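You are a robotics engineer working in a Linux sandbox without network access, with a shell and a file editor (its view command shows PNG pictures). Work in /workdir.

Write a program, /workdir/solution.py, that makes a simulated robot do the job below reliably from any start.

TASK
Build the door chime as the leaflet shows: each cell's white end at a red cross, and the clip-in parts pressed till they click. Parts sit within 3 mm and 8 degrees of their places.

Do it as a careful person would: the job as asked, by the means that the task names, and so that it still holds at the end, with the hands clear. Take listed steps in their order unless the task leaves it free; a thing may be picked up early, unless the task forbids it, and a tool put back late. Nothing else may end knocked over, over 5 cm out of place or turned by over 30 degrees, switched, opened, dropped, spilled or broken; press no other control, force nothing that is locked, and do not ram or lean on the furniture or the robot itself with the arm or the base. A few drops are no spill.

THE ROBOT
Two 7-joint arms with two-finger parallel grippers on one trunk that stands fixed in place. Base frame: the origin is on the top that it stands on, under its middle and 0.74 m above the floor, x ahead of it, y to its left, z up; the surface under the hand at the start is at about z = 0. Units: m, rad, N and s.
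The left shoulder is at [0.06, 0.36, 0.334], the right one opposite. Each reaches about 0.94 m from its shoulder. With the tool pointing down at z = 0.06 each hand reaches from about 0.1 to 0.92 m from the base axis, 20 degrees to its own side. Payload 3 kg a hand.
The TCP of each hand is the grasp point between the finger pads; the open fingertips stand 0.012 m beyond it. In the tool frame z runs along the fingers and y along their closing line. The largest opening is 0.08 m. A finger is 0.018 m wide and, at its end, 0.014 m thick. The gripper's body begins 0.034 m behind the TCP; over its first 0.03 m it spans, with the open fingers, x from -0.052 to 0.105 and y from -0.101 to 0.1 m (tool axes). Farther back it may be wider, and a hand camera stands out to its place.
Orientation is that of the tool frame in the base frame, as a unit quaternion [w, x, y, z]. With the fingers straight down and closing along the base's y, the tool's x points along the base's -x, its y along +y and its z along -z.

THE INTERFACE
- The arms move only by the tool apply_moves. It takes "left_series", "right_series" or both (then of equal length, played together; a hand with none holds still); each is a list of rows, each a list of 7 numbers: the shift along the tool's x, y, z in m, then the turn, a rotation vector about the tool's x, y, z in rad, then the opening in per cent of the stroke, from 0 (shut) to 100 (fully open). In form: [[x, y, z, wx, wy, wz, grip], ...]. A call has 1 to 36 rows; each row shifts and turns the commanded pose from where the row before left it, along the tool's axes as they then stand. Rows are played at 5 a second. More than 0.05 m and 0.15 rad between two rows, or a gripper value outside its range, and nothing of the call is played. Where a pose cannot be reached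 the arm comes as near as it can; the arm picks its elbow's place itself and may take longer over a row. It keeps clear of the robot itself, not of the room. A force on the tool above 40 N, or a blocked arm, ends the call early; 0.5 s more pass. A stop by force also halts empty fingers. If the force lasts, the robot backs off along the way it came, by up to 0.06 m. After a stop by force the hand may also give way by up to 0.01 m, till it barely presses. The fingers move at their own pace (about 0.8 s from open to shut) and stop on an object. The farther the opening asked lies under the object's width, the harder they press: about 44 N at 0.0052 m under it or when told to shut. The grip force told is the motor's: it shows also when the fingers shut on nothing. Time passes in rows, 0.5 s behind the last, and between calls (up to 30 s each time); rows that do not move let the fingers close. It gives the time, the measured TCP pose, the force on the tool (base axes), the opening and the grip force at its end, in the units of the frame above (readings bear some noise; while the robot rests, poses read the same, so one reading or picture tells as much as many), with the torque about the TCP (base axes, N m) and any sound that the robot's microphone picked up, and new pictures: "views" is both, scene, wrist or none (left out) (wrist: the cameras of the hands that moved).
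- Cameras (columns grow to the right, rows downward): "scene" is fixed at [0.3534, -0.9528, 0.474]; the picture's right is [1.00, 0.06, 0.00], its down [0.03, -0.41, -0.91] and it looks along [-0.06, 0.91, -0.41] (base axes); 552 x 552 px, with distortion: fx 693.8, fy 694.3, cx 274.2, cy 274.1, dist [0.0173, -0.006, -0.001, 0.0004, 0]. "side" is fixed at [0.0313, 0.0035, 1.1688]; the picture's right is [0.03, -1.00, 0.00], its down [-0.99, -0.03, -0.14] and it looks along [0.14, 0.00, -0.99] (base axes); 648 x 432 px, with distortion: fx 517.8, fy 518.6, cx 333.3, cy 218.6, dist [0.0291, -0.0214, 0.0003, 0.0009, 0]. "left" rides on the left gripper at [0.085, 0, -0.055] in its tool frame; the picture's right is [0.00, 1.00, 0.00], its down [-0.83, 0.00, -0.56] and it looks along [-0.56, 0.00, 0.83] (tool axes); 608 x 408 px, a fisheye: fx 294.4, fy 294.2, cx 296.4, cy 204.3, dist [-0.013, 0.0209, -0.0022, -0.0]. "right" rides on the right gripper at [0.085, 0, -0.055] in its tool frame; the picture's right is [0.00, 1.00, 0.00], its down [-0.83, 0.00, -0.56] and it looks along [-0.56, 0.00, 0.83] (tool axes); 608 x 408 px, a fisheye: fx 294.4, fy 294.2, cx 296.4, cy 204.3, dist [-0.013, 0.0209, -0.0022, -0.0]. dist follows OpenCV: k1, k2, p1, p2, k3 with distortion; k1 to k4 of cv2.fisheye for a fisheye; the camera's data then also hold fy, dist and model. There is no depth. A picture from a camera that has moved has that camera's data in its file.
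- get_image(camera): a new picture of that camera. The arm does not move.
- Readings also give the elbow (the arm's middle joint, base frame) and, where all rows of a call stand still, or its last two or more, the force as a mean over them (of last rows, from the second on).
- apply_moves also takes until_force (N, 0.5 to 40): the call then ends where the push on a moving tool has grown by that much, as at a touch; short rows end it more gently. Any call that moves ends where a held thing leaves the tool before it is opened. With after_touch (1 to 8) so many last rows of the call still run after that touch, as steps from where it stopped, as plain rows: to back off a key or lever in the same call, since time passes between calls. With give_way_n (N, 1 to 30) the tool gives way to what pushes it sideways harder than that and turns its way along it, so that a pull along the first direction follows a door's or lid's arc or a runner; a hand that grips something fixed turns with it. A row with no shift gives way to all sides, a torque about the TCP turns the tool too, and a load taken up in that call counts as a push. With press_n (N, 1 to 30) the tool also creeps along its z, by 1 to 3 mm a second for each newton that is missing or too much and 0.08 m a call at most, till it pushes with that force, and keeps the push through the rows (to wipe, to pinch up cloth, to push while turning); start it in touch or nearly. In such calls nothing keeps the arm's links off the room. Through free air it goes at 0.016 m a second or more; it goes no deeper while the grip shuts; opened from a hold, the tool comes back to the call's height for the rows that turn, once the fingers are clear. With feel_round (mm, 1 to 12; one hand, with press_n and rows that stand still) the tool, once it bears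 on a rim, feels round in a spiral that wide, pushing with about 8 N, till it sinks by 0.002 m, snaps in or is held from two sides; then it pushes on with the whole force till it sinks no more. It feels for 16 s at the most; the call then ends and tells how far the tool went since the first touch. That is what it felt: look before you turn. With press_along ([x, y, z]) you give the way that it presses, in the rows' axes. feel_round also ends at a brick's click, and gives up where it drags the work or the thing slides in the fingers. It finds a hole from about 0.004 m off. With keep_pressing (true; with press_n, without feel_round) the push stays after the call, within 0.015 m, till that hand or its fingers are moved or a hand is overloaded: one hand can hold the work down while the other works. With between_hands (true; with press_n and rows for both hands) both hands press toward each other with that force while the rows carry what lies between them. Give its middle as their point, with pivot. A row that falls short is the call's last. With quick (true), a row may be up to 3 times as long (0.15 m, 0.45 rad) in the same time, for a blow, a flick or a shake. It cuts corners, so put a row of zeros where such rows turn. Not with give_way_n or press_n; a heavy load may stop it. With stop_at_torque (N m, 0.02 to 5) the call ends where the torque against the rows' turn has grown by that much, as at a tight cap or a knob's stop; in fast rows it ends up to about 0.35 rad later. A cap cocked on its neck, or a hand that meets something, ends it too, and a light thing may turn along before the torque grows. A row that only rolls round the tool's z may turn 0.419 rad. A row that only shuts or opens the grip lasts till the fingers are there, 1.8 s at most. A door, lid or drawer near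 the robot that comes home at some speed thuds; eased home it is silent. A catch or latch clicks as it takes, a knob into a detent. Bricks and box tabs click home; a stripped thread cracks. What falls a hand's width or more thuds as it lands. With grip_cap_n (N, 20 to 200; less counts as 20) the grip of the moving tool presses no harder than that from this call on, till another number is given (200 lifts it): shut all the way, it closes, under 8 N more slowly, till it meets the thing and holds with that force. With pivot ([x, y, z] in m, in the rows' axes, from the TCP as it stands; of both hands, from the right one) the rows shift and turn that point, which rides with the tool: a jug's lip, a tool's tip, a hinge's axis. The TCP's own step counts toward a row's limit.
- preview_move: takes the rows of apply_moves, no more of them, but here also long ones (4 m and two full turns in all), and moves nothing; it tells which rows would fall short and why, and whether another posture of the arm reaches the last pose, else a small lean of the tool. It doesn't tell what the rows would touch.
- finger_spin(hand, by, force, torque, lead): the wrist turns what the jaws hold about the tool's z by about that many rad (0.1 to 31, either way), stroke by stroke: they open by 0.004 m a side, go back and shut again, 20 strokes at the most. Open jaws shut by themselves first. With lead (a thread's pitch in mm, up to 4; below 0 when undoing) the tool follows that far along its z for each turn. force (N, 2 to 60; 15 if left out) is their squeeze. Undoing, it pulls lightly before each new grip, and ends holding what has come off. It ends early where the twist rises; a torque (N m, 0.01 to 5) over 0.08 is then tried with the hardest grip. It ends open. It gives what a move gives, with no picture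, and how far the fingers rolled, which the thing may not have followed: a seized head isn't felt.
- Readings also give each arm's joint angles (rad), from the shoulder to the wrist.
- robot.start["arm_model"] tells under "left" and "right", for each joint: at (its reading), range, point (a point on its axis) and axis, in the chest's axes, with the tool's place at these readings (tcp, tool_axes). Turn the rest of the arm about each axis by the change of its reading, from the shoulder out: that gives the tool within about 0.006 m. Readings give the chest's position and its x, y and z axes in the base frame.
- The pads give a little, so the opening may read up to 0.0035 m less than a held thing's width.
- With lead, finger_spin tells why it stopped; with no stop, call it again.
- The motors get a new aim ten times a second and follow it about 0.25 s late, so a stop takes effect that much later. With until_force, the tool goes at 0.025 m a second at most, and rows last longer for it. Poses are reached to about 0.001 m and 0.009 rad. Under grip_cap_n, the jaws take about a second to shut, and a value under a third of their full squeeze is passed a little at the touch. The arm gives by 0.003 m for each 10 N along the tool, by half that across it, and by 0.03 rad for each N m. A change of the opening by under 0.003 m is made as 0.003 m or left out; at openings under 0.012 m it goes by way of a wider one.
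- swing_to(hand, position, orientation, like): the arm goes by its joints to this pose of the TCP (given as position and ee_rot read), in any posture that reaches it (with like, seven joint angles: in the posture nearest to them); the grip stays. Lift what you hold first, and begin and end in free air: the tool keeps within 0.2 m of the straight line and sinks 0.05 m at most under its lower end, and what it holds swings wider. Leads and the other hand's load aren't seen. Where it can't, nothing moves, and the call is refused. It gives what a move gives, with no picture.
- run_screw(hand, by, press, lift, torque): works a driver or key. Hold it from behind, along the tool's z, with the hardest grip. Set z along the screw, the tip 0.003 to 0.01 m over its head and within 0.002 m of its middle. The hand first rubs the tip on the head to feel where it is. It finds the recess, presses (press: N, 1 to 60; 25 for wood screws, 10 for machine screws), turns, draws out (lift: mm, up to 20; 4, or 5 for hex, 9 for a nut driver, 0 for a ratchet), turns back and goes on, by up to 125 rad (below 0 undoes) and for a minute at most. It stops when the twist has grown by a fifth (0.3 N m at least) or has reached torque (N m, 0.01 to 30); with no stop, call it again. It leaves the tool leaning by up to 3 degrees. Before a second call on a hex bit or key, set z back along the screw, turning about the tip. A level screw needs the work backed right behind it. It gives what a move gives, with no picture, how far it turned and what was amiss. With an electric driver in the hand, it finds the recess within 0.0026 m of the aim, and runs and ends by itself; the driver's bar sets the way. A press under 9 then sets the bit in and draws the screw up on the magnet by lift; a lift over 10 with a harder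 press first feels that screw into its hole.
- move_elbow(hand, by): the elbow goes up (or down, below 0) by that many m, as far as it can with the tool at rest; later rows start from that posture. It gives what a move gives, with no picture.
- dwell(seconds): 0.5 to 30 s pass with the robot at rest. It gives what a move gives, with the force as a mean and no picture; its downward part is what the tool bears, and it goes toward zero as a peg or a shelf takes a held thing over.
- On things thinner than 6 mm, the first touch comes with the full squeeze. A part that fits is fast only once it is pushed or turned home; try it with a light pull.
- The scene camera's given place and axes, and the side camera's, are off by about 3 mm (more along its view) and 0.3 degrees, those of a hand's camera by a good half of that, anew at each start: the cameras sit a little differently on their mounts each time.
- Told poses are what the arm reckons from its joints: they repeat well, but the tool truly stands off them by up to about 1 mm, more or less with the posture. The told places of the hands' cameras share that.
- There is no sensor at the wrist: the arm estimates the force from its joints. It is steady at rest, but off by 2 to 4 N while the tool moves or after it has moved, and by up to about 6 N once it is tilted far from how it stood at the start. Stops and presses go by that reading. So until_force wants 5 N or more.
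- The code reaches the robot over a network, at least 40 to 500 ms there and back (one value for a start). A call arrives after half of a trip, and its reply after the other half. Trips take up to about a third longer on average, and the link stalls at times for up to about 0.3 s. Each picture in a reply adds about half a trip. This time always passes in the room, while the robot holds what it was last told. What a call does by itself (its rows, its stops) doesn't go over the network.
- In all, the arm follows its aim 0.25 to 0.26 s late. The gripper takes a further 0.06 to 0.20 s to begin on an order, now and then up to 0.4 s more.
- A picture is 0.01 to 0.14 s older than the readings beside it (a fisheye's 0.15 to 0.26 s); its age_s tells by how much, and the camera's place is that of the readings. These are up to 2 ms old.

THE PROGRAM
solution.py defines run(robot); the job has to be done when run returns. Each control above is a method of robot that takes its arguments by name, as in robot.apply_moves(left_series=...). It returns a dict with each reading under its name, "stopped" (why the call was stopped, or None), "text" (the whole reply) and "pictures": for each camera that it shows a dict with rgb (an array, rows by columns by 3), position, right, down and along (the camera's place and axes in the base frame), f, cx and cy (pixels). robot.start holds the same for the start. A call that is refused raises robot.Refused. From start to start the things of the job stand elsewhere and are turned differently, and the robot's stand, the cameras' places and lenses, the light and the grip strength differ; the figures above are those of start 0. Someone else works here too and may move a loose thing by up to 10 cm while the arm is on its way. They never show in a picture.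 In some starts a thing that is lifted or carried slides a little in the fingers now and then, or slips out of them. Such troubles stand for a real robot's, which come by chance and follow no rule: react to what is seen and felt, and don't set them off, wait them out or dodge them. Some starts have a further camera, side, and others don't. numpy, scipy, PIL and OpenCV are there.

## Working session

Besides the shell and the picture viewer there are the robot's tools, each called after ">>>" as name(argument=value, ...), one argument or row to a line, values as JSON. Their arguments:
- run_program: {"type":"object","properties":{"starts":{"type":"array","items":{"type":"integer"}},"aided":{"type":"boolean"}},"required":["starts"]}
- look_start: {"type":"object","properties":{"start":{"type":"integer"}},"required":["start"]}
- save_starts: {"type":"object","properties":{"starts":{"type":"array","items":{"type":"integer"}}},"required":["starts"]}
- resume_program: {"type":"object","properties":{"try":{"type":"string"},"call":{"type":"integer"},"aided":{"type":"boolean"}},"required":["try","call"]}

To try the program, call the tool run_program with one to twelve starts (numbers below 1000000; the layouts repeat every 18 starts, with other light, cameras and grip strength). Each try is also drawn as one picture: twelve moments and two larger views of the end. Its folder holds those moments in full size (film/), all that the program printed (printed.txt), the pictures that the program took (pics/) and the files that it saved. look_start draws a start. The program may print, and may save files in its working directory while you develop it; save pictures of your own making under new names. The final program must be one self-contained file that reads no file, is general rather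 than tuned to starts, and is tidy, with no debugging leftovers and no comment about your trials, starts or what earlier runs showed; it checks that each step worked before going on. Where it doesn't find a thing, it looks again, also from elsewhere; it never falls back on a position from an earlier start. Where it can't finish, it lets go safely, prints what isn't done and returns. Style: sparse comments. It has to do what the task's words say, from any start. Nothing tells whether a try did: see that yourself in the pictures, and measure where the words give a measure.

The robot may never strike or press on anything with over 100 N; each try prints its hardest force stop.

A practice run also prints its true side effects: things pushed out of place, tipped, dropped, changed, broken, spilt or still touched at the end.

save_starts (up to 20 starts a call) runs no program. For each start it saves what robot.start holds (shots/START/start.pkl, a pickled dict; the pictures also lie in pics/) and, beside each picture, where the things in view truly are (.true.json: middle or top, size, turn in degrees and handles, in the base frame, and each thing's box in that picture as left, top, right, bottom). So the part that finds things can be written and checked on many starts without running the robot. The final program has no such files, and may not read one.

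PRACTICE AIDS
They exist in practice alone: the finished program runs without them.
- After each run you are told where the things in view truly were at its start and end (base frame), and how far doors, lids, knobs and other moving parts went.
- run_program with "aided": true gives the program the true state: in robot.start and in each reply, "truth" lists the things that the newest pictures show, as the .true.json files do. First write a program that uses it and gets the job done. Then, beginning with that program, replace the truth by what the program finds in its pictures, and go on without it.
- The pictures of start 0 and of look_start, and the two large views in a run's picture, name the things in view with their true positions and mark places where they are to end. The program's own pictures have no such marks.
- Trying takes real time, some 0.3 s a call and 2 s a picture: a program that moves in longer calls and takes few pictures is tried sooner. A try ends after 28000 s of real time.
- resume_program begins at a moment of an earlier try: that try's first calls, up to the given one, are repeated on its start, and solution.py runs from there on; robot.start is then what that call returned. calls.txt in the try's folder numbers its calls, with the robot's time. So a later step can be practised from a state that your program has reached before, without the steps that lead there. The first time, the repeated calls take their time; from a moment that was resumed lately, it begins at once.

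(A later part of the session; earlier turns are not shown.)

```bash
cd /workdir && sed -n 40,250p fake.py | cut -c1-260
```

```text
        r.plate,r.leaflet,r.parts=world(S,s)
        missing=S.KIT-__import__('collections').Counter(p.kind for p in r.parts)
        r.fixed=[]
        for p in r.parts:
            base=p.pose@S.frame()
            if p.kind is S.CELL: r.fixed.append((S.Shape([S.block((-43,43),(-18,18),(-4,0),'wood')]+[S.block((-43,43),(14*k,18*k),(0,6),'wood') for k in(1,-1)]),base))
            if p.kind in S.BARS: r.fixed.append((S.Shape([S.block((x-8,x+8),(-25,25),(-6,0),'wood') for x in(50,-50)]+[S.block((x-8,x+8),(2*k,25*k),(0,9),'wood') for x in(50,-50) for k in(1,-1)]),base))
        r.fixed.append((S.Shape([S.block((-35,35),(-17,17),(0,60),'yellow')]),S.frame(r.plate[:3,3]*[1,1,0]+[.375,-.58,0])))
        r.fixed.append((S.Shape([S.Prism([(0,0),(193,0),(145,265)],0,S.about(210),'white')]),r.leaflet))
        for k in missing.elements():
            p=S.Part(k,k.resting(k.rests[0],r.rng.uniform(0,6),r.free_spot(r.plate[:3,3],.5))); p.state='loose'; r.parts.append(p)
        r.snap={k:r.rng.uniform(8,28) for k in S.KIT}
        P=r.start['pictures']['right']; r.cam={k:P[k] for k in('f','fy','cx','cy','dist')}
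        v=r.mkview('right'); v.tool=np.eye(4); v.mount=np.eye(4)
        r.local=v.rays(np.stack(np.meshgrid(np.arange(608.),np.arange(408.)),-1)).astype(np.float32)
        r.cpu=time.process_time(); r.said=set(); r.rows=0
    def free_spot(r,near,radius,without=None):
        S=r.S; boxes=S.TRUNK+S.leaflet_boxes(r.leaflet)+S.bulk_box(S.PLATE,r.plate)
        for sh,po in r.fixed+[(p.kind.shape,p.pose) for p in r.parts if p is not without]: boxes=boxes+S.bulk_box(sh,po)
        for _ in range(300):
            c=np.r_[near[:2]+r.rng.uniform(-radius,radius,2),.01]
            if np.linalg.norm(c[:2]-near[:2])<radius and c[0]>.09 and boxes.distances(c[None]).min()>(without.kind.shape.radius+.01 if without else .06): return c
    def log(r,*a): r.S.note('      FAKE',*a)
    def tool(r,k): return r.c[k].links(r.q[k])[7]
    def mkview(r,k):
        S=r.S; v=S.View.__new__(S.View); v.focal=np.array([r.cam['f'],r.cam['fy']]); v.centre=np.array([r.cam['cx'],r.cam['cy']]); v.dist=np.array(r.cam['dist'],float)
        v.tool=r.tool(k); v.mount=r.mount[k]; return v
    def picture(r,k):
        S=r.S; v=r.mkview(k); P=v.pose; o=P[:3,3]; rays=r.local@P[:3,:3].T.astype(np.float32)
        depth=o[2]/np.maximum(-rays[...,2],1e-6); hit=o+rays*depth[...,None]
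        im=S.SHADES[S.WOOD,0]*(1+.05*np.sin(hit[...,1:2]*200))
        off=(hit[...,0]>r.plate[0,3]+.47)|(np.abs(hit[...,1]-r.plate[1,3])>.71)|(hit[...,0]<-.2); im[off]=(150,150,140); depth=depth+.007
        hb=S.hand_boxes(r.w[k]); hand=S.Shape([S.block(*[(1e3*(c-h*.98),1e3*(c+h*.98)) for c,h in zip(C,H)],'black') for C,H in zip(hb.centres[4:],hb.halves[4:])]+[S.block((-25,25),(-100,100),(-60,-34),'white')])
        for sh,po in [(S.PLATE,r.plate),(hand,v.tool)]+r.fixed+[(p.kind.shape,p.pose) for p in r.parts]:
            oo=S.apply(S.inverse(po),o)
            for pr in sh.prisms:
                e=pr.edges; pts=S.apply(po,(e[:,:1]+(e[:,1:]-e[:,:1])*np.linspace(0,1,7)[:,None]).reshape(-1,3))
                if ((pts-o)@P[:3,2]).max()<0: continue
                px=v.project(pts); lo=np.maximum(px.min(0)-4,0).astype(int); hi=np.minimum(px.max(0)+5,(608,408)).astype(int)
                if (hi<=lo).any(): continue
                sl=np.s_[lo[1]:hi[1],lo[0]:hi[0]]
                N=pr.planes[:,:3]@po[:3,:3].T; slope=rays[sl]@N.T.astype(np.float32)+1e-9; reach=(pr.planes[:,3]-pr.planes[:,:3]@oo).astype(np.float32)/slope
                ent=np.where(slope<0,reach,-np.inf); enter=ent.max(-1); leave=np.where(slope>0,reach,np.inf).min(-1)
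                m=(enter<leave)&(enter>0)&(enter<depth[sl]); f=ent.argmax(-1)[m]
                col=S.shaded(np.full(len(N),S.PAINTS.index(pr.paint)),N[:,2])*(1+.12*N[:,:1]+.06*N[:,1:2])
                if po is r.leaflet: col[:]=(190,185,175)
                depth[sl][m]=enter[m]; im[sl][m]=col[f]
        im=cv2.GaussianBlur(im.astype(np.float32),(0,0),.7)+r.rng.normal(0,2,im.shape)
        T=S.shifted(v.tool@S.CAMERA,[.001,0,.001])
        return dict(r.cam,rgb=im.clip(0,255).astype(np.uint8),position=T[:3,3],right=T[:3,0],down=T[:3,1],along=T[:3,2])
    def begin(r):
        r.st['clock']+=min(time.process_time()-r.cpu,30); r.st['stopped']=None; r.st['heard']=None; r.st['pictures']={}
    def rep(r,k):
        T=r.tool(k); r.st[k+'_position']=T[:3,3]; r.st[k+'_ee_rot']=np.roll(r.S.Rotation.from_matrix(T[:3,:3]).as_quat(),1); r.st[k+'_joint angles']=r.c[k].readings(r.q[k]); r.st[k+'_width']=r.w[k]
        r.cpu=time.process_time(); return dict(r.st)
    def seat_near(r,p,pose,side=.0018):
        S=r.S
        if p.kind in S.BARS and pose[2,2]<0: pose=pose@S.frame(2*p.kind.centre,S.rot(np.pi*S.EX))
        for kind,seat in S.STEPS:
            if kind is p.kind:
                for tw in kind.twins:
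                    goal=r.plate@seat@tw; d=pose[:3,3]-goal[:3,3]
                    turn=S.turn_between(kind,pose,goal) if kind is S.CELL else S.gap(pose,goal)[1]
                    if np.abs(d@goal[:3,:2]).max()<side and -.02<d[2]<.014 and turn<.2: return goal,d[2]
        return None,None
    def obstacles(r,without=()):
        S=r.S; L=[('plate',S.PLATE,r.plate)]+[('fixed',*f) for f in r.fixed[:-1]]+[(p.kind.name,p.kind.shape,p.pose) for p in r.parts if p not in without]
        return [(n,S.Boxes.around(sh.bounds,po),sh,po) for n,sh,po in L]+[('leaflet',S.leaflet_boxes(r.leaflet),None,None)]
    def touching(r,k,T,obst):
        S=r.S; p=r.held[k]; boxes=S.hand_boxes(round(r.w[k],4)).carried(T[None])
        if p:
            goal,h=r.seat_near(p,T@p.in_hand)
            if goal is None: boxes=boxes+S.Boxes.around(p.kind.shape.bounds,T@p.in_hand,-.0004)
        if boxes.lowest().min()<-.0002: return 'table'
        for n,b,sh,po in obst:
            if sh is not None and np.linalg.norm(S.apply(po,sh.middle)-T[:3,3])>sh.radius+.17: continue
            if boxes.gaps(b).min()<-.0004: return n
    def grip(r,k,aim):
        S=r.S; T=r.tool(k); p=r.held[k]
        if p:
            if aim>r.w[k]+.002: r.release(k); r.w[k]=aim
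            return
        if aim<r.w[k]-1e-4:
            for p in r.parts:
                L=S.inverse(T)@p.pose; c=S.apply(L,p.kind.centre); ax=max(S.AXES,key=lambda a:(L[:3,:3]@a)[1]); width=2*p.kind.body@np.abs(ax)
                if p.kind.foot and abs(ax[1])>.5 and np.all(np.abs(S.apply(S.inverse(L),S.PAD)-p.kind.foot.centre)<p.kind.foot.body,1).any(): width=.06
                if np.linalg.norm(c)>.1 or aim>width or abs(c[1])>r.w[k]/2 or width>r.w[k]+.001: continue
                sq=S.Rotation.align_vectors([S.EY],[L[:3,:3]@ax])[0].as_matrix()@L[:3,:3]; L=S.frame(c*[1,0,1]-sq@p.kind.centre,sq)
                inside=np.all(np.abs(S.apply(S.inverse(L),S.PAD)-p.kind.centre)<p.kind.body,1).mean()
                if inside>.08:
                    r.held[k]=p; p.in_hand=L; p.state='held'; r.w[k]=width-r.rng.uniform(.0005,.002); r.log('grasp',p.kind.name,'pad %.2f'%inside); return
        r.w[k]=aim
    def release(r,k,dropped=False):
        S=r.S; p,r.held[k]=r.held[k],None
        if p in r.held.values(): return
        goal,h=r.seat_near(p,p.pose,.004 if p.kind in S.BARS else .0018)
        if p.state=='seated': p.pose=goal; return
        if goal is not None and not dropped:
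            clip=p.kind.clips; p.pose=S.shifted(goal,.0025*clip*S.EZ); p.state='perched' if clip else 'seated'; r.log('released in seat',p.kind.name,p.state); return
        low=S.Boxes.around(p.kind.shape.bounds,p.pose).lowest().min(); up=S.up_axis(p.pose); c=p.centre
        along=S.EX if abs(up[0])<.5 else S.EY; a=p.pose[:3,:3]@along; yaw=np.arctan2(a[1],a[0])
        if low>.012 and p.kind in S.BARS and not hasattr(p,'fell2') and r.rng.random()<.7:
            p.fell2=True; mode=r.rng.integers(3); r.log('BARFALL',mode); p.state='loose'
            if mode<2: p.pose=p.kind.resting(S.EY,yaw+r.rng.normal(0,.05),c+[r.rng.choice([-.013,.013]),r.rng.normal(0,.004),0],.015); return
            spot=r.free_spot(c,.25,p); p.pose=p.kind.resting(S.EZ,yaw+r.rng.normal(0,.5),spot); p.floor=0; return
        if low>.012:
            r.log('FALL',p.kind.name,low); up=p.kind.rests[r.rng.integers(len(p.kind.rests))]; yaw+=r.rng.normal(0,.7)
            for rad in (.05,.1,.2,.3):
                spot=r.free_spot(c,rad,p)
                if spot is not None: c=spot; break
            r.st['heard']='thud'
        p.pose=p.kind.resting(up,yaw,c,S.RACK_FLOOR*(p.kind in S.BARS and up[2]>.5 and low>.003)); p.state='loose'
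    def mishaps(r,k,dt):
        S=r.S; p=r.held[k]; T=r.tool(k)
        if p and p.state=='held' and T[2,3]>.07:
            if 's' in r.faults and r.rng.random()<dt/25:
                step=np.r_[0,0,-r.rng.uniform(.001,.004),0,0,0]; step[:3]=T[:3,:3].T@step[:3]; step[1]=0; step[4]=r.rng.normal(0,.05); p.in_hand=S.nudged(p.in_hand,step); r.log('SLIDE',p.kind.name,step)
            if ('d' in r.faults and r.rng.random()<dt/70) or ('b' in r.faults and p.kind in S.BARS and not hasattr(p,'fell')):
                p.fell=True
                r.release(k,True); r.w[k]=0.0; r.st['stopped']='the held thing left the tool'; return True
        if p and 'p' in r.faults and not hasattr(r,'shoved') and np.linalg.norm((T[:3,3]-r.plate[:3,3])[:2])<.2 and T[2,3]>.09 and sum(q.state=='seated' for q in r.parts)>=r.rng.integers(4):
            r.shoved=True; new=S.nudged(r.plate,np.r_[r.rng.uniform(.02,.05),r.rng.uniform(-.06,.06),0,0,0,r.rng.normal(0,.2)]); r.log('PLATE MOVED',S.step_between(r.plate,new))
            for q in r.parts:
                if q.state=='seated': q.pose=new@S.inverse(r.plate)@q.pose
            r.plate=new
        if not p and 'm' in r.faults and r.rng.random()<dt/25:
            near=[p for p in r.parts if p.state=='loose' and p.kind not in S.BARS+(S.CELL,) and .03<np.linalg.norm(p.centre-T[:3,3])<.12]
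            if near:
                p=near[0]; c=r.free_spot(p.centre,.1,p)
                if c is not None: r.log('MOVED',p.kind.name,c-p.centre); p.pose=S.nudged(p.pose,np.r_[(c-p.centre)[:2],0,0,0,r.rng.normal(0,.3)])
    def apply_moves(r,views='none',until_force=None,quick=False,**kw):
        S=r.S; r.begin(); k='left' if 'left_series' in kw else 'right'; rows=np.array(kw.pop(k+'_series')); assert not kw,kw
        f=3 if quick else 1
        if not 0<len(rows)<=36 or np.linalg.norm(rows[:,:3],axis=1).max()>.05*f or np.linalg.norm(rows[:,3:6],axis=1).max()>.15*f: raise r.Refused('row too long')
        T=r.tool(k); r.st['clock']+=.8
        for row in rows:
            dt=max(.2,np.linalg.norm(row[:3])/.025 if until_force else 0)
            if abs(row[6]*.0008-r.w[k])>.003 and not(r.held[k] and row[6]==0):
                if not row[:6].any(): dt+=.6
                r.grip(k,row[6]*.0008)
            r.st['clock']+=dt
            goal=T@S.frame(row[:3],S.rot(row[3:6])); obst=r.obstacles([r.held[k]])
            for P in S.line(T,goal,.0005 if until_force else .01,.1):
                p=r.held[k]; down=P[2,3]<r.tool(k)[2,3]-1e-6
                if p and until_force and down:
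                    seat,h=r.seat_near(p,P@p.in_hand)
                    if seat is not None and p.kind.clips and h<.0025 and p.state=='held':
                        if until_force>r.snap[p.kind]: p.state='seated'; r.st['heard']='snap'; r.log('snap',p.kind.name,S.step_between(seat,P@p.in_hand))
                        else: r.st['stopped']='force'; break
                    if seat is not None and h<0: r.st['stopped']='force'; break
                hit=r.touching(k,P,obst) if until_force or P[2,3]<.25 else None
                if hit and until_force and down:
                    top=[p for p in r.parts if p.kind.name==hit and p.state=='perched' and np.linalg.norm((p.centre-P[:3,3])[:2])<.02]
                    if top and until_force>r.snap[top[0].kind]:
                        top[0].state='seated'; top[0].pose=S.shifted(top[0].pose,-.0025*S.EZ); r.st['heard']='snap'; obst=r.obstacles(); r.log('pressed',hit)
                    else: r.st['stopped']='force'; r.log('touch',hit); break
                elif hit and (hit,round(r.st['clock']/10)) not in r.said: r.said.add((hit,round(r.st['clock']/10))); r.log('COLLISION',hit,P[:3,3])
                q=r.c[k].follow(r.q[k][None],P)[0]
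                if r.c[k].slack(q)<0: r.log('JOINT LIMIT'); q=np.clip(q,r.c[k].low,r.c[k].high)
                r.q[k]=q
                if p and p.state=='held': p.pose=r.tool(k)@p.in_hand
            T=goal
            if r.st['stopped'] or (row[:6].any() and r.mishaps(k,dt)): break
        if views!='none': r.st['pictures']={k:r.picture(k)}; r.st['clock']+=.2
        return r.rep(k)
    def clear(r,k,q):
        S=r.S; o='left' if k=='right' else 'right'; N=S.Boxes.around([]); room=S.Room(r.c[k],N,N,N,r.c[o].links(r.q[o]),False); h=S.hand_boxes(.03)
        return (room.arm_gaps(q,h)[:,1]>.008)&(h.carried(r.c[k].links(q)[:,7]).gaps(S.TRUNK).reshape(len(q),-1).min(1)>.02)
    def preview_move(r,**kw):
        S=r.S; r.begin(); (key,rows),=kw.items(); k=key[:-7]; assert len(rows)<=36; T=r.tool(k); q=r.q[k][None]; ok=True
        for row in np.array(rows):
            G=T@S.frame(row[:3],S.rot(row[3:6]))
            for P in S.line(T,G,.02,.1) if ok else ():
                q=r.c[k].follow(q,P); ok=ok and r.c[k].slack(q)[0]>0 and r.clear(k,q)[0]
            T=G
        q=r.c[k].postures(T); r.st['clock']+=.2; r.cpu=time.process_time()
        return dict(text='every row is in reach' if ok else 'would fall short: '+('another posture' if len(q) and r.clear(k,q).any() else 'no clear posture'))
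    def get_image(r,camera):
        r.begin(); r.st['clock']+=.4; r.st['pictures']={camera:r.picture(camera)}; return r.rep(camera)
    def swing_to(r,hand,like,**kw):
        r.begin(); k=hand; q=r.c[k].angles(like)
        if q[3]<-2.88: raise r.Refused('folded')
        if not r.clear(k,np.linspace(r.q[k],q,12)[1:]).all(): raise r.Refused('meets itself')
        dt=.9+1.35*np.abs(q-r.q[k]).max(); r.st['clock']+=dt+.3; obst=r.obstacles([r.held[k]])
        for a in np.linspace(r.q[k],q,12):
            r.q[k]=a; T=r.tool(k); hit=r.touching(k,T,obst)
            if hit: r.log('COLLISION in swing',hit,T[:3,3])
            if r.held[k]: r.held[k].pose=T@r.held[k].in_hand
        r.mishaps(k,dt); return r.rep(k)
if __name__=='__main__':
    s=int(sys.argv[1]); faults=sys.argv[2] if len(sys.argv)>2 else '-'; seed=int(sys.argv[3]) if len(sys.argv)>3 else 0
    d=f'/tmp/fk/{s}{faults}{seed}'; os.makedirs(d,exist_ok=True); T=things(s); things=lambda s:T
    os.chdir(d); S=load(); r=Fake(S,s,faults,seed*100+s); t=time.time()
    if os.environ.get('ONLY'):
        keep=eval(os.environ['ONLY']); left=S.Builder.steps_left
        S.Builder.steps_left=lambda b:[st for st in left(b) if [i for i,(k,p) in enumerate(S.STEPS) if p is st[1]][0] in keep]
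    S.run(r)
    log=open('log.txt').read()
    print('RESULT',s,faults,seed,'seated',sum(p.state=='seated' for p in r.parts),'clock %.0f real %.0f'%(r.st['clock'],time.time()-t),{w:log.count(w) for w in('no way','refused','preview','again','COLLISION','JOINT LIMIT','FALL','MOVED','SLIDE','[v') if w in 
```

```bash
cd /workdir && python - <<'EOF'
s=open('fake.py').read()
s=s.replace("""        if p and p.state=='held' and T[2,3]>.07:
""","""        if p and p.state=='held':
            r.exp=getattr(r,'exp',np.zeros(4))+dt*np.array([1,abs(T[1,3]-r.plate[1,3])>.4,abs(T[1,3]-r.plate[1,3])>.5,T[0,3]<.08 or T[2,3]>.3])
        if p and p.state=='held' and T[2,3]>.07:
""")
s=s.replace("""'clock %.0f real %.0f'%(r.st['clock'],time.time()-t),""","""'clock %.0f real %.0f'%(r.st['clock'],time.time()-t),'carry',getattr(r,'exp',np.zeros(1)).round().astype(int).tolist(),'grasps',log.count('FAKE grasp'),""")
open('fake.py','w').write(s)
EOF
export OMP_NUM_THREADS=1; time ./fk.sh /tmp/base.txt "7 - 1" "8 - 1" "12 - 1" "13 - 1" "3 - 1" "5 - 1" "10 - 1" "16 - 1"; grep RESULT /tmp/base.txt | cut -c1-220
```

```text
[7 - 1] RESULT 7 - 1 seated 14 clock 1061 real 119 carry [212, 95, 80, 0] grasps 29 {'preview': 8, '[v': 104}
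[8 - 1] RESULT 8 - 1 seated 14 clock 1158 real 132 carry [311, 137, 45, 20] grasps 34 {'preview': 3, 'COLLISION': 1, '[v': 114}
[12 - 1] RESULT 12 - 1 seated 14 clock 1036 real 116 carry [240, 96, 44, 0] grasps 32 {'no way': 3, 'refused': 12, 'again': 1, '[v': 111}
[13 - 1] RESULT 13 - 1 seated 14 clock 1032 real 111 carry [247, 99, 80, 0] grasps 30 {'preview': 9, '[v': 106}
[3 - 1] RESULT 3 - 1 seated 14 clock 926 real 107 carry [236, 116, 70, 0] grasps 30 {'preview': 2, '[v': 107}
[5 - 1] RESULT 5 - 1 seated 14 clock 1053 real 110 carry [259, 90, 28, 1] grasps 31 {'[v': 108}
[10 - 1] RESULT 10 - 1 seated 14 clock 1160 real 130 carry [279, 140, 18, 8] grasps 32 {'preview': 2, 'COLLISION': 1, '[v': 112}
[16 - 1] RESULT 16 - 1 seated 14 clock 1106 real 130 carry [266, 132, 103, 8] grasps 33 {'no way': 1, 'preview': 18, '[v': 112}
real	8m4.925s
user	15m30.974s
sys	0m9.368s
```

```bash
cd /workdir && diff -r src_bak12 src | grep -c '^[<>]'; grep -n "outlying\|under_parts\|vacated" src/*.py; sed -n '/def spots/,/return spots/p;/def chart_table/,/self.free = /p' src/h_bench.py; grep -h COLLISION /tmp/fk/8-1/log.txt /tmp/fk/10-1/log.txt; grep -n -B6 -A3 "no way" /tmp/fk/12-1/log.txt | cut -c1-200 | head -50
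```

```text
87
    def spots(self, room, near):
        """Free places on the table at which to put a part down: the handiest first, then two that suit both arms."""
        clearance = room.bulk.distances(self.free + 0.02 * EZ).min(1)
        least, most = np.sort([arm.strain(self.free) for arm in self.arms], 0)
        cramped = np.maximum(0.2 - TRUNK.distances(self.free + 0.02 * EZ).min(1), 0) - np.minimum(clearance, 0.13)
        spots = []
        for count, costs in ((6, least + 0.4 * np.linalg.norm(self.free - near, axis=1)), (8, most)):
            for index in np.argsort(costs + 3 * cramped):
                if clearance[index] > 0.06 and len(spots) < count and all(np.linalg.norm(self.free[index] - spot) > 0.12 for spot in spots):
                    spots.append(self.free[index])
        return spots
    def chart_table(self, views):
        """Finds the parts, what holds them, the other things that stand about, and the free places."""
        self.clutter = []
        self.notice_bars(views)
        self.notice(views)
        if self.missing():
            self.notice(views, loosely=True)
        self.holders = [holder_boxes(part) for part in self.loose if part.kind is CELL or part.on_edge]
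        chart = table_chart()
        wood, shown = bare(views, chart.points, [(LEAFLET, self.leaflet)])
        self.clutter = find_clutter(chart, shown & ~wood & (self.clearances(chart.points, self.loose) > 0.015))
        free = chart.morph(chart.morph(wood, cv2.MORPH_CLOSE, 0.024), cv2.MORPH_ERODE, 0.1)
        free &= (np.linalg.norm(chart.points - self.plate[:3, 3], axis=-1) < 0.62) & (chart.points[..., 0] > 0.1)
        self.free = chart.points[::10, ::10][free[::10, ::10]]
 228.1       FAKE COLLISION table (145.0 -471.8 24.0 mm)
 596.7       FAKE COLLISION long resonator (171.9 -30.0 32.7 mm)
24- 120.3    refused left [-0.79, 0.71, -0.2, -1.08, 0.47, 1.98, -0.68] [-1.24, 0.87, 0.04, -1.31, 0.71, 2.5, -1.31] meets itself
25- 122.0    refused left [-1.02, 0.79, -0.08, -1.19, 0.59, 2.24, -1.0] [-1.24, 0.87, 0.04, -1.31, 0.71, 2.5, -1.31] meets itself
26- 123.4    refused left [-1.13, 0.83, -0.02, -1.25, 0.65, 2.37, -1.16] [-1.24, 0.87, 0.04, -1.31, 0.71, 2.5, -1.31] meets itself
27- 130.2    refused left [-0.46, 1.08, -0.93, -1.37, 1.14, 2.03, -1.54] [-0.65, 1.15, -0.98, -1.25, 1.6, 2.06, -1.51] meets itself
28- 131.7    refused left [-0.56, 1.11, -0.96, -1.31, 1.37, 2.04, -1.52] [-0.65, 1.15, -0.98, -1.25, 1.6, 2.06, -1.51] meets itself
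29- 133.0    refused left [-0.6, 1.13, -0.97, -1.28, 1.49, 2.05, -1.52] [-0.65, 1.15, -0.98, -1.25, 1.6, 2.06, -1.51] meets itself
30: 133.0     ! swing_clear raised no way for the left arm
31- 133.0     noway goals 4 [-0.6, 1.13, -0.97, -1.28, 1.49, 2.05, -1.52] (392.8 -366.7 153.5 mm)
32: 133.0     ! travel raised no way for the left arm
33: 133.0 PRINT no way for the left arm; trying again
34- 144.2   [v015] right real 32 cpu 32
35- 144.2 move coil right (388.8 -396.9 12.0 mm) (1 0 0) -> (444.1 -571.9 12.0 mm) (1 0 0) False False
36- 146.7   [v016] right real 33 cpu 32
```

```bash
cd /workdir && cp -r src src_bak13 && python - <<'EOF'
from ed import sub
sub('h_bench.py','''        spots = []
        for count, costs in''','''        outlying = np.maximum(np.linalg.norm(self.free - self.plate[:3, 3], axis=1) - 0.38, 0)
        spots = []
        for count, costs in''')
sub('h_bench.py','np.argsort(costs + 3 * cramped)','np.argsort(costs + 3 * cramped + 2 * outlying)')
sub('h_bench.py','''"""Free places on the table at which to put a part down: the handiest first, then two that suit both arms."""''',
 '''"""Free places, well inside the table's edges, at which to put a part down: the handiest first, then two that suit both arms."""''')
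sub('h_bench.py','''        self.clutter = find_clutter(chart, shown & ~wood & (self.clearances(chart.points, self.loose) > 0.015))
        free = chart.morph(chart.morph(wood, cv2.MORPH_CLOSE, 0.024), cv2.MORPH_ERODE, 0.1)
''','''        clearances = self.clearances(chart.points, self.loose)
        self.clutter = find_clutter(chart, shown & ~wood & (clearances > 0.015))
        under_parts = (clearances < 0.03) & (self.clearances(chart.points) > 0.03)
        free = chart.morph(chart.morph(wood | under_parts, cv2.MORPH_CLOSE, 0.024), cv2.MORPH_ERODE, 0.1)
''')
sub('j_work.py','''        while len(views) < 3 and not part.checked and part in self.loose and part.kind not in BARS:
            views.append(self.look(place, CLOSE, views))
            self.notice(views[-1:])
''','''        while len(views) < 3 and not part.checked and part in self.loose and part.kind not in BARS:
            try:
                views.append(self.look(place, CLOSE, views))
            except Trouble:
                break
            self.notice(views[-1:])
''')
sub('j_work.py','''            part.checked |= seen and len(views) == 3 and part in self.loose
        if part.checked:
''','''        part.checked |= seen and part in self.loose
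        if part.checked:
''')
EOF
sed -n '/def inspect(self/,/raise Trouble/p' src/j_work.py; export OMP_NUM_THREADS=1; ./build.sh exp/log.py; python rp.py runs/027_start115 55 | grep -A1 spots | cut -c1-200;  time ./fk.sh /tmp/new.txt "7 - 1" "8 - 1" "12 - 1" "13 - 1" "3 - 1" "5 - 1" "10 - 1" "16 - 1"; cut -c1-220 /tmp/new.txt | grep -v built
```

```text
    def inspect(self, part):
        """Makes sure how a part lies, or forgets it."""
        views, place, seen = [], part.centre, False
        if part.kind in BARS:
            part.checked = part.checked or self.inspect_bar(part)
        while len(views) < 3 and not part.checked and part in self.loose and part.kind not in BARS:
            try:
                views.append(self.look(place, CLOSE, views))
            except Trouble:
                break
            self.notice(views[-1:])
            self.loose = [other for other in self.loose if part not in self.loose or not part.overlaps(other)]
            sighting = self.recognise(views, part.kind.paint, place, part) if part in self.loose else None
            note('inspect', part.kind.name, sighting and (sighting.kind.name, up_axis(sighting.pose), sighting.quality, sighting.match, sighting.lead, sighting.sigma is ASKEW))
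            if sighting:
                part.kind, part.pose, part.sigma, seen = sighting.kind, sighting.pose, sighting.sigma, True
                part.checked, place = sighting.lead > 0.04 and len(views) > (sighting.sigma is ASKEW), part.centre
        part.checked |= seen and part in self.loose
        if part.checked:
            self.clutter = [boxes for boxes in self.clutter if boxes.distances(part.centre[None]).min() > 0]
        else:
            self.loose = [other for other in self.loose if other is not part]
            self.last_seen[part.kind] = place
            self.refuted.append(place)
            raise Trouble(f"the {part.kind.name} is not where it was")
2439 solution.py
spots [[230.0, 140.0], [110.0, 120.0], [330.0, -460.0], [110.0, -140.0], [350.0, -320.0], [610.0, 180.0], [170.0, 0.0], [550.0, -400.0]]
True ('right', array([ 315.28, -451.5 ,   42.  ]), False) seatings [('right', array([0., 1., 0.])), ('right', array([0., 1., 0.])), ('left', array([0., 1., 0.])), ('left', array([0., 1., 0.])), ('righ
spots [[230.0, 140.0], [110.0, 120.0], [330.0, -460.0], [110.0, -140.0], [350.0, -320.0], [610.0, 180.0], [170.0, 0.0], [550.0, -400.0]]
False ('right', array([213., 140.,  42.]), False) seatings [('right', array([0., 1., 0.])), ('right', array([0., 1., 0.])), ('left', array([0., 1., 0.])), ('left', array([0., 1., 0.])), ('right', arra
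[7 - 1] RESULT 7 - 1 seated 14 clock 1055 real 123 carry [231, 41, 19, 1] grasps 30 {'[v': 106}
[8 - 1] Stopped, as the bar mount does not get to its place. Not fitted: bar mount, bar mount, bar mount, long tone bar, short tone bar.
[8 - 1] RESULT 8 - 1 seated 9 clock 1532 real 166 carry [375, 29, 6, 14] grasps 64 {'preview': 2, 'COLLISION': 1, '[v': 163}
[12 - 1] no way for the left arm; trying again
[12 - 1] RESULT 12 - 1 seated 14 clock 1169 real 128 carry [235, 37, 0, 0] grasps 32 {'no way': 4, 'refused': 12, 'preview': 13, 'again': 1, '[v': 111}
[13 - 1] RESULT 13 - 1 seated 14 clock 1083 real 119 carry [236, 61, 21, 0] grasps 30 {'preview': 8, '[v': 106}
[3 - 1] RESULT 3 - 1 seated 14 clock 1021 real 121 carry [223, 5, 0, 0] grasps 29 {'preview': 2, '[v': 104}
[5 - 1] RESULT 5 - 1 seated 14 clock 1087 real 129 carry [265, 26, 0, 7] grasps 31 {'[v': 108}
[10 - 1] RESULT 10 - 1 seated 14 clock 1202 real 130 carry [288, 121, 10, 14] grasps 32 {'COLLISION': 1, '[v': 112}
[16 - 1] RESULT 16 - 1 seated 14 clock 1197 real 136 carry [282, 26, 0, 2] grasps 34 {'no way': 1, 'preview': 25, '[v': 114}
real	9m12.086s
user	17m5.628s
sys	0m8.429s
```

```bash
cd /tmp/fk/8-1 && grep " move " log.txt | tail -46 | cut -c1-170 | head -30
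```

```text
 722.4 move short resonator right (290.0 100.0 10.1 mm) (0 1 0) -> (290.0 83.0 10.1 mm) (0 1 0) False False
 736.9 move short resonator right (290.0 100.0 10.1 mm) (0 1 0) -> (530.0 -440.0 -0.0 mm) (0 0 1) False False
 771.4 move short resonator right (530.0 -440.0 17.0 mm) (0 0 1) -> (372.5 -129.6 7.0 mm) (0 0 1) True False
 812.0 move bar mount right (435.7 -101.0 8.0 mm) (1 0 0) -> (540.0 -434.2 8.0 mm) (1 0 0) False False
 836.0 move bar mount right (530.0 -440.0 8.0 mm) (1 0 0) -> (530.0 -440.0 0.0 mm) (0 0 1) False False
 866.8 move bar mount right (530.0 -440.0 11.5 mm) (0 0 1) -> (244.6 -185.5 7.0 mm) (0 0 1) True False
 925.4 move bar mount right (484.0 -17.6 8.0 mm) (1 0 0) -> (290.0 88.5 8.0 mm) (1 0 0) False False
 945.3 move bar mount right (290.0 100.0 8.0 mm) (1 0 0) -> (290.0 88.5 8.0 mm) (1 0 0) False False
 965.6 move bar mount right (290.0 100.0 8.0 mm) (1 0 0) -> (290.0 88.5 8.0 mm) (1 0 0) False False
 980.1 move bar mount right (290.0 100.0 8.0 mm) (1 0 0) -> (290.0 88.5 8.0 mm) (1 0 0) False False
 994.6 move bar mount right (290.0 100.0 8.0 mm) (1 0 0) -> (290.0 88.5 8.0 mm) (1 0 0) False False
1009.1 move bar mount right (290.0 100.0 8.0 mm) (1 0 0) -> (290.0 88.5 8.0 mm) (1 0 0) False False
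1023.7 move bar mount right (290.0 100.0 8.0 mm) (1 0 0) -> (290.0 88.5 8.0 mm) (1 0 0) False False
1038.2 move bar mount right (290.0 100.0 8.0 mm) (1 0 0) -> (290.0 88.5 8.0 mm) (1 0 0) False False
1052.8 move bar mount right (290.0 100.0 8.0 mm) (1 0 0) -> (290.0 88.5 8.0 mm) (1 0 0) False False
1067.5 move bar mount right (290.0 100.0 8.0 mm) (1 0 0) -> (290.0 88.5 8.0 mm) (1 0 0) False False
1082.1 move bar mount right (290.0 100.0 8.0 mm) (1 0 0) -> (290.0 88.5 8.0 mm) (1 0 0) False False
1096.7 move bar mount right (290.0 100.0 8.0 mm) (1 0 0) -> (290.0 88.5 8.0 mm) (1 0 0) False False
1111.4 move bar mount right (290.0 100.0 8.0 mm) (1 0 0) -> (290.0 88.5 8.0 mm) (1 0 0) False False
1125.9 move bar mount right (290.0 100.0 8.0 mm) (1 0 0) -> (290.0 88.5 8.0 mm) (1 0 0) False False
1140.6 move bar mount right (290.0 100.0 8.0 mm) (1 0 0) -> (290.0 88.5 8.0 mm) (1 0 0) False False
1155.2 move bar mount right (290.0 100.0 8.0 mm) (1 0 0) -> (290.0 88.5 8.0 mm) (1 0 0) False False
1169.8 move bar mount right (290.0 100.0 8.0 mm) (1 0 0) -> (290.0 88.5 8.0 mm) (1 0 0) False False
1184.3 move bar mount right (290.0 100.0 8.0 mm) (1 0 0) -> (290.0 88.5 8.0 mm) (1 0 0) False False
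1198.8 move bar mount right (290.0 100.0 8.0 mm) (1 0 0) -> (290.0 88.5 8.0 mm) (1 0 0) False False
1213.4 move bar mount right (290.0 100.0 8.0 mm) (1 0 0) -> (290.0 88.5 8.0 mm) (1 0 0) False False
1227.9 move bar mount right (290.0 100.0 8.0 mm) (1 0 0) -> (290.0 88.5 8.0 mm) (1 0 0) False False
1242.4 move bar mount right (290.0 100.0 8.0 mm) (1 0 0) -> (290.0 88.5 8.0 mm) (1 0 0) False False
1256.9 move bar mount right (290.0 100.0 8.0 mm) (1 0 0) -> (290.0 88.5 8.0 mm) (1 0 0) False False
1271.3 move bar mount right (290.0 100.0 8.0 mm) (1 0 0) -> (290.0 88.5 8.0 mm) (1 0 0) False False
```

```bash
cd /workdir && python - <<'EOF'
from ed import sub
sub('h_bench.py','''def bulk_box(shape''','''def count_near(places, others, reach):
    """How many of the others lie within that reach of each place."""
    return np.sum([np.linalg.norm((places - other)[..., :2], axis=-1) < reach for other in others], 0)


def bulk_box(shape''')
sub('h_bench.py','''        return np.sum([np.linalg.norm((places - other)[..., :2], axis=-1) < 0.035 for other in self.refuted], 0) > 1
''','''        return count_near(places, self.refuted, 0.035) > 1
''')
sub('h_bench.py','self.last_seen, self.refuted = {}, []','self.last_seen, self.refuted, self.put_downs = {}, [], []')
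sub('h_bench.py','''        clearance = room.bulk.distances(self.free + 0.02 * EZ).min(1)
''','''        clearance = room.bulk.distances(self.free + 0.02 * EZ).min(1)
        usable = (clearance > 0.06) & (count_near(self.free, self.put_downs, 0.05) < 3)
''')
sub('h_bench.py','if clearance[index] > 0.06 and len(spots)','if usable[index] and len(spots)')
sub('j_work.py','''            self.put(move.arm, move.pose, move.grip.opening)
        else:
''','''            self.put(move.arm, move.pose, move.grip.opening)
            self.put_downs.append(part.centre)
        else:
''')
sub('j_work.py','shunned, troubles, self.refuted = [], 0, []','shunned, troubles, self.refuted, self.put_downs = [], 0, [], []')
EOF
export OMP_NUM_THREADS=1; ./build.sh exp/log.py; time ./fk.sh /tmp/new2.txt "8 - 1" "0 - 1" "1 - 1" "2 - 1" "4 - 1" "6 - 1" "9 - 1" "11 - 1"; cut -c1-220 /tmp/new2.txt | grep -v built;  grep " move " /tmp/fk/8-1/log.txt | cut -c1-150
```

```text
2446 solution.py
Still running in the background as job /tmp/bash_jobs.1000/544c872097b9 (pid 9944).
```

```bash
cat /tmp/bash_jobs.1000/544c872097b9/stdout /tmp/bash_jobs.1000/544c872097b9/stderr
```

```text
2446 solution.py
[0 - 1] RESULT 0 - 1 seated 14 clock 1274 real 145 carry [299, 21, 2, 9] grasps 34 {'COLLISION': 1, '[v': 114}
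[8 - 1] RESULT 8 - 1 seated 14 clock 1342 real 152 carry [360, 40, 6, 25] grasps 38 {'preview': 2, 'COLLISION': 1, '[v': 122}
[1 - 1] RESULT 1 - 1 seated 14 clock 1091 real 135 carry [288, 8, 0, 11] grasps 31 {'preview': 10, '[v': 108}
[2 - 1] RESULT 2 - 1 seated 14 clock 1135 real 136 carry [279, 28, 0, 5] grasps 32 {'[v': 110}
[4 - 1] RESULT 4 - 1 seated 14 clock 1071 real 137 carry [235, 21, 7, 1] grasps 32 {'preview': 4, '[v': 110}
[6 - 1] RESULT 6 - 1 seated 14 clock 1184 real 146 carry [307, 5, 0, 13] grasps 33 {'preview': 4, 'COLLISION': 1, '[v': 112}
[9 - 1] RESULT 9 - 1 seated 14 clock 1094 real 151 carry [258, 41, 29, 0] grasps 31 {'[v': 108}
[11 - 1] RESULT 11 - 1 seated 14 clock 1098 real 156 carry [263, 30, 0, 3] grasps 33 {'[v': 113}
 112.6 move coil right (479.6 -418.0 12.0 mm) (1 0 0) -> (521.9 -425.9 12.0 mm) (1 0 0) False False
 151.8 move coil right (530.0 -440.0 12.0 mm) (1 0 0) -> (530.0 -440.0 0.0 mm) (0 0 1) False False
 170.5 move coil right (530.0 -440.0 16.2 mm) (0 0 1) -> (294.9 -51.0 7.0 mm) (0 0 1) True False
 222.1 move coil right (132.0 -469.1 12.0 mm) (1 0 0) -> (338.1 -565.9 12.0 mm) (1 0 0) False False
 249.6 move coil right (330.0 -580.0 12.0 mm) (1 0 0) -> (330.0 -580.0 0.0 mm) (0 0 1) False False
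 281.9 move coil right (330.0 -580.0 16.2 mm) (0 0 1) -> (295.2 -102.5 7.0 mm) (0 0 1) True False
 325.7 move terminal block right (307.1 -351.9 7.0 mm) (1 0 0) -> (530.0 -429.0 7.0 mm) (1 0 0) False False
 381.0 move terminal block right (530.0 -440.0 7.0 mm) (1 0 0) -> (530.0 -440.0 0.0 mm) (0 0 1) False False
 402.7 move terminal block right (530.0 -440.0 11.0 mm) (0 0 1) -> (295.1 -148.7 7.0 mm) (0 0 1) True False
 449.4 move cell right (422.0 -432.6 16.9 mm) (0 0 1) -> (316.0 -212.6 7.0 mm) (0 0 1) True False
 500.0 move cell right (422.0 -346.6 16.9 mm) (0 0 1) -> (273.8 -212.6 7.0 mm) (0 0 1) True False
 537.2 move strap right (231.1 -456.9 6.0 mm) (0 0 1) -> (530.0 -440.0 0.0 mm) (0 0 1) False False
 559.1 move strap right (530.0 -440.0 6.0 mm) (0 0 1) -> (294.9 -213.3 34.0 mm) (0 0 1) True False
 598.4 move long resonator right (216.0 87.4 10.1 mm) (0 1 0) -> (224.7 108.5 10.1 mm) (0 1 0) False False
 616.2 move long resonator right (210.0 100.0 10.1 mm) (0 1 0) -> (281.5 -534.7 42.0 mm) (1 0 0) False False
 638.9 move long resonator right (290.0 -520.0 42.0 mm) (1 0 0) -> (530.0 -440.0 0.0 mm) (0 0 1) False False
 664.2 move long resonator right (530.0 -440.0 17.0 mm) (0 0 1) -> (217.8 -129.7 7.0 mm) (0 0 1) True False
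 706.1 move short resonator right (302.4 93.0 10.1 mm) (0 1 0) -> (290.0 83.0 10.1 mm) (0 1 0) False False
 726.4 move short resonator right (290.0 100.0 10.1 mm) (0 1 0) -> (290.0 83.0 10.1 mm) (0 1 0) False False
 740.9 move short resonator right (290.0 100.0 10.1 mm) (0 1 0) -> (530.0 -440.0 -0.0 mm) (0 0 1) False False
 775.4 move short resonator right (530.0 -440.0 17.0 mm) (0 0 1) -> (372.5 -129.6 7.0 mm) (0 0 1) True False
 816.8 move bar mount right (435.7 -101.0 8.0 mm) (1 0 0) -> (540.0 -434.2 8.0 mm) (1 0 0) False False
 841.4 move bar mount right (530.0 -440.0 8.0 mm) (1 0 0) -> (530.0 -440.0 0.0 mm) (0 0 1) False False
 872.3 move bar mount right (530.0 -440.0 11.5 mm) (0 0 1) -> (244.6 -185.5 7.0 mm) (0 0 1) True False
 930.7 move bar mount right (484.0 -17.6 8.0 mm) (1 0 0) -> (290.0 88.5 8.0 mm) (1 0 0) False False
 950.4 move bar mount right (290.0 100.0 8.0 mm) (1 0 0) -> (290.0 88.5 8.0 mm) (1 0 0) False False
 970.6 move bar mount right (290.0 100.0 8.0 mm) (1 0 0) -> (290.0 88.5 8.0 mm) (1 0 0) False False
 985.1 move bar mount right (290.0 100.0 8.0 mm) (1 0 0) -> (220.0 94.2 8.0 mm) (1 0 0) False False
1002.0 move bar mount right (230.0 100.0 8.0 mm) (1 0 0) -> (530.0 -440.0 0.0 mm) (0 0 1) False False
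1032.5 move bar mount right (530.0 -440.0 11.5 mm) (0 0 1) -> (244.8 -74.3 7.0 mm) (0 0 1) True False
1071.7 move bar mount right (249.0 184.6 8.0 mm) (1 0 0) -> (220.0 134.2 8.0 mm) (1 0 0) False False
1091.4 move bar mount right (230.0 140.0 8.0 mm) (1 0 0) -> (530.0 -440.0 0.0 mm) (0 0 1) False False
1118.2 move bar mount right (530.0 -440.0 11.5 mm) (0 0 1) -> (345.3 -177.2 7.0 mm) (0 0 1) True False
1172.9 move bar mount left (559.0 165.1 8.0 mm) (1 0 0) -> (495.7 350.0 8.0 mm) (1 0 0) False False
1189.5 move bar mount left (490.0 360.0 8.0 mm) (1 0 0) -> (490.0 360.0 0.0 mm) (0 0 1) False False
1208.4 move bar mount left (490.0 360.0 11.5 mm) (0 0 1) -> (344.8 -82.8 7.0 mm) (0 0 1) True False
1232.7 move long tone bar right (400.7 156.3 19.0 mm) (0 0 1) -> (245.2 -130.5 18.0 mm) (0 0 1) True False
1295.4 move short tone bar left (450.0 155.0 19.0 mm) (0 0 1) -> (344.7 -129.8 18.0 mm) (0 0 1) True False

real	9m53.022s
user	18m43.488s
sys	0m10.669s
```

```bash
cd /workdir && for d in 0-1 6-1 8-1 10-1; do echo $d; grep -B4 -A3 COLLISION /tmp/fk/$d/log.txt | cut -c1-170; done; grep -h " move " /tmp/fk/{0,1,2,4,6,8,9,11,7,12,13,3,5,10,16}-1/log.txt | grep "False False" | sed 's/.*-> (//' | awk '{print int($1/50)*50, int($2/100)*100}' | sort -n | uniq -c | awk '{printf "%s:(%s,%s) ",$1,$2,$3}'
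```

```text
0-1
 621.4 push 15 [-0.0 0.0 2.5 mm | -0.0 0.0 0.0 deg] False
 621.4       FAKE snap long resonator [0.0 0.2 2.1 mm | 0.0 9.0 -0.2 deg]
 622.4    stop: force | heard: snap | F [0.0, 0.0, 0.0] z 33.1 w 18.4
 622.4 wiggle [-0.0 -0.0 0.4 mm | -0.0 0.0 0.0 deg] True
 622.4       FAKE COLLISION long resonator (172.1 19.8 33.1 mm)
 626.9   [v062] right real 87 cpu 85
 626.9 inspect short resonator <short resonator (0 1 0) 1 0.43 0.118 False>
 626.9     . toward  cpu 4.78 True
6-1
 600.1   [v063] right real 77 cpu 76
 600.1 locate [0.3 0.2 0.0 mm | 0.0 0.0 0.1 deg] 1
 603.1 at part [-0.0 0.0 0.0 mm | 0.0 0.0 -0.0 deg]
 603.1       FAKE grasp short resonator pad 0.64
 603.1       FAKE COLLISION table (343.1 305.2 22.0 mm)
 604.7 width -0.000908
 613.2   [v064] right real 78 cpu 77
 616.4 put [-0.0 -0.0 -0.0 mm | -0.0 -0.0 0.0 deg]
8-1
 235.1   [v023] right real 57 cpu 57
 235.1 locate [-0.2 -0.3 -0.0 mm | 0.0 -0.0 -0.2 deg] 0.965
 238.2 at part [0.0 -0.0 -0.0 mm | -0.0 0.0 -0.0 deg]
 238.2       FAKE grasp coil pad 0.68
 238.2       FAKE COLLISION table (145.0 -471.8 24.0 mm)
 239.8 width -0.00175
 244.4   [v024] right real 58 cpu 57
 247.4 put [0.0 -0.0 -0.0 mm | -0.0 -0.0 -0.0 deg]
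10-1
 593.1 push 15 [0.0 0.0 2.5 mm | 0.0 0.0 0.0 deg] False
 593.1       FAKE snap long resonator [-0.2 0.1 2.1 mm | -0.0 9.0 0.0 deg]
 594.1    stop: force | heard: snap | F [0.0, 0.0, 0.0] z 33.1 w 19.3
 594.1 wiggle [0.0 0.0 0.4 mm | 0.0 0.0 0.0 deg] True
 594.1       FAKE COLLISION long resonator (171.9 -30.0 33.1 mm)
 598.8   [v062] right real 77 cpu 75
 598.8 inspect short resonator <short resonator (0 1 0) 1 0.42 0.111 False>
 598.8 move short resonator right (220.0 286.0 10.1 mm) (0 1 0) -> (504.7 -451.5 10.1 mm) (0 1 0) False False
1:(150,0) 1:(150,100) 3:(200,0) 8:(200,100) 1:(200,500) 2:(250,-200) 1:(250,-300) 3:(250,-500) 13:(250,0) 7:(250,100) 7:(250,200) 1:(250,500) 5:(250,600) 1:(300,-100) 23:(300,-200) 5:(300,-300) 6:(300,-400) 2:(300,-500) 13:(300,0) 2:(300,100) 5:(300,200) 1:(300,300) 1:(300,400) 2:(300,500) 2:(300,700) 1:(350,-100) 10:(350,-300) 1:(350,-400) 1:(350,-500) 2:(350,-600) 1:(350,300) 1:(350,500) 9:(400,-500) 1:(400,-600) 2:(400,100) 10:(450,-200) 15:(450,-400) 3:(450,-500) 1:(450,0) 2:(450,300) 14:(450,400) 1:(500,-100) 3:(500,-200) 18:(500,-300) 17:(500,-400) 1:(500,0) 1:(500,100) 3:(500,200) 6:(500,300) 3:(500,400) 2:(550,-200) 3:(550,-300) 1:(550,-400) 3:(550,100) 5:(550,200) 5:(550,300) 6:(600,-400) 1:(600,100) 3:(600,200) 1:(650,200) 
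```

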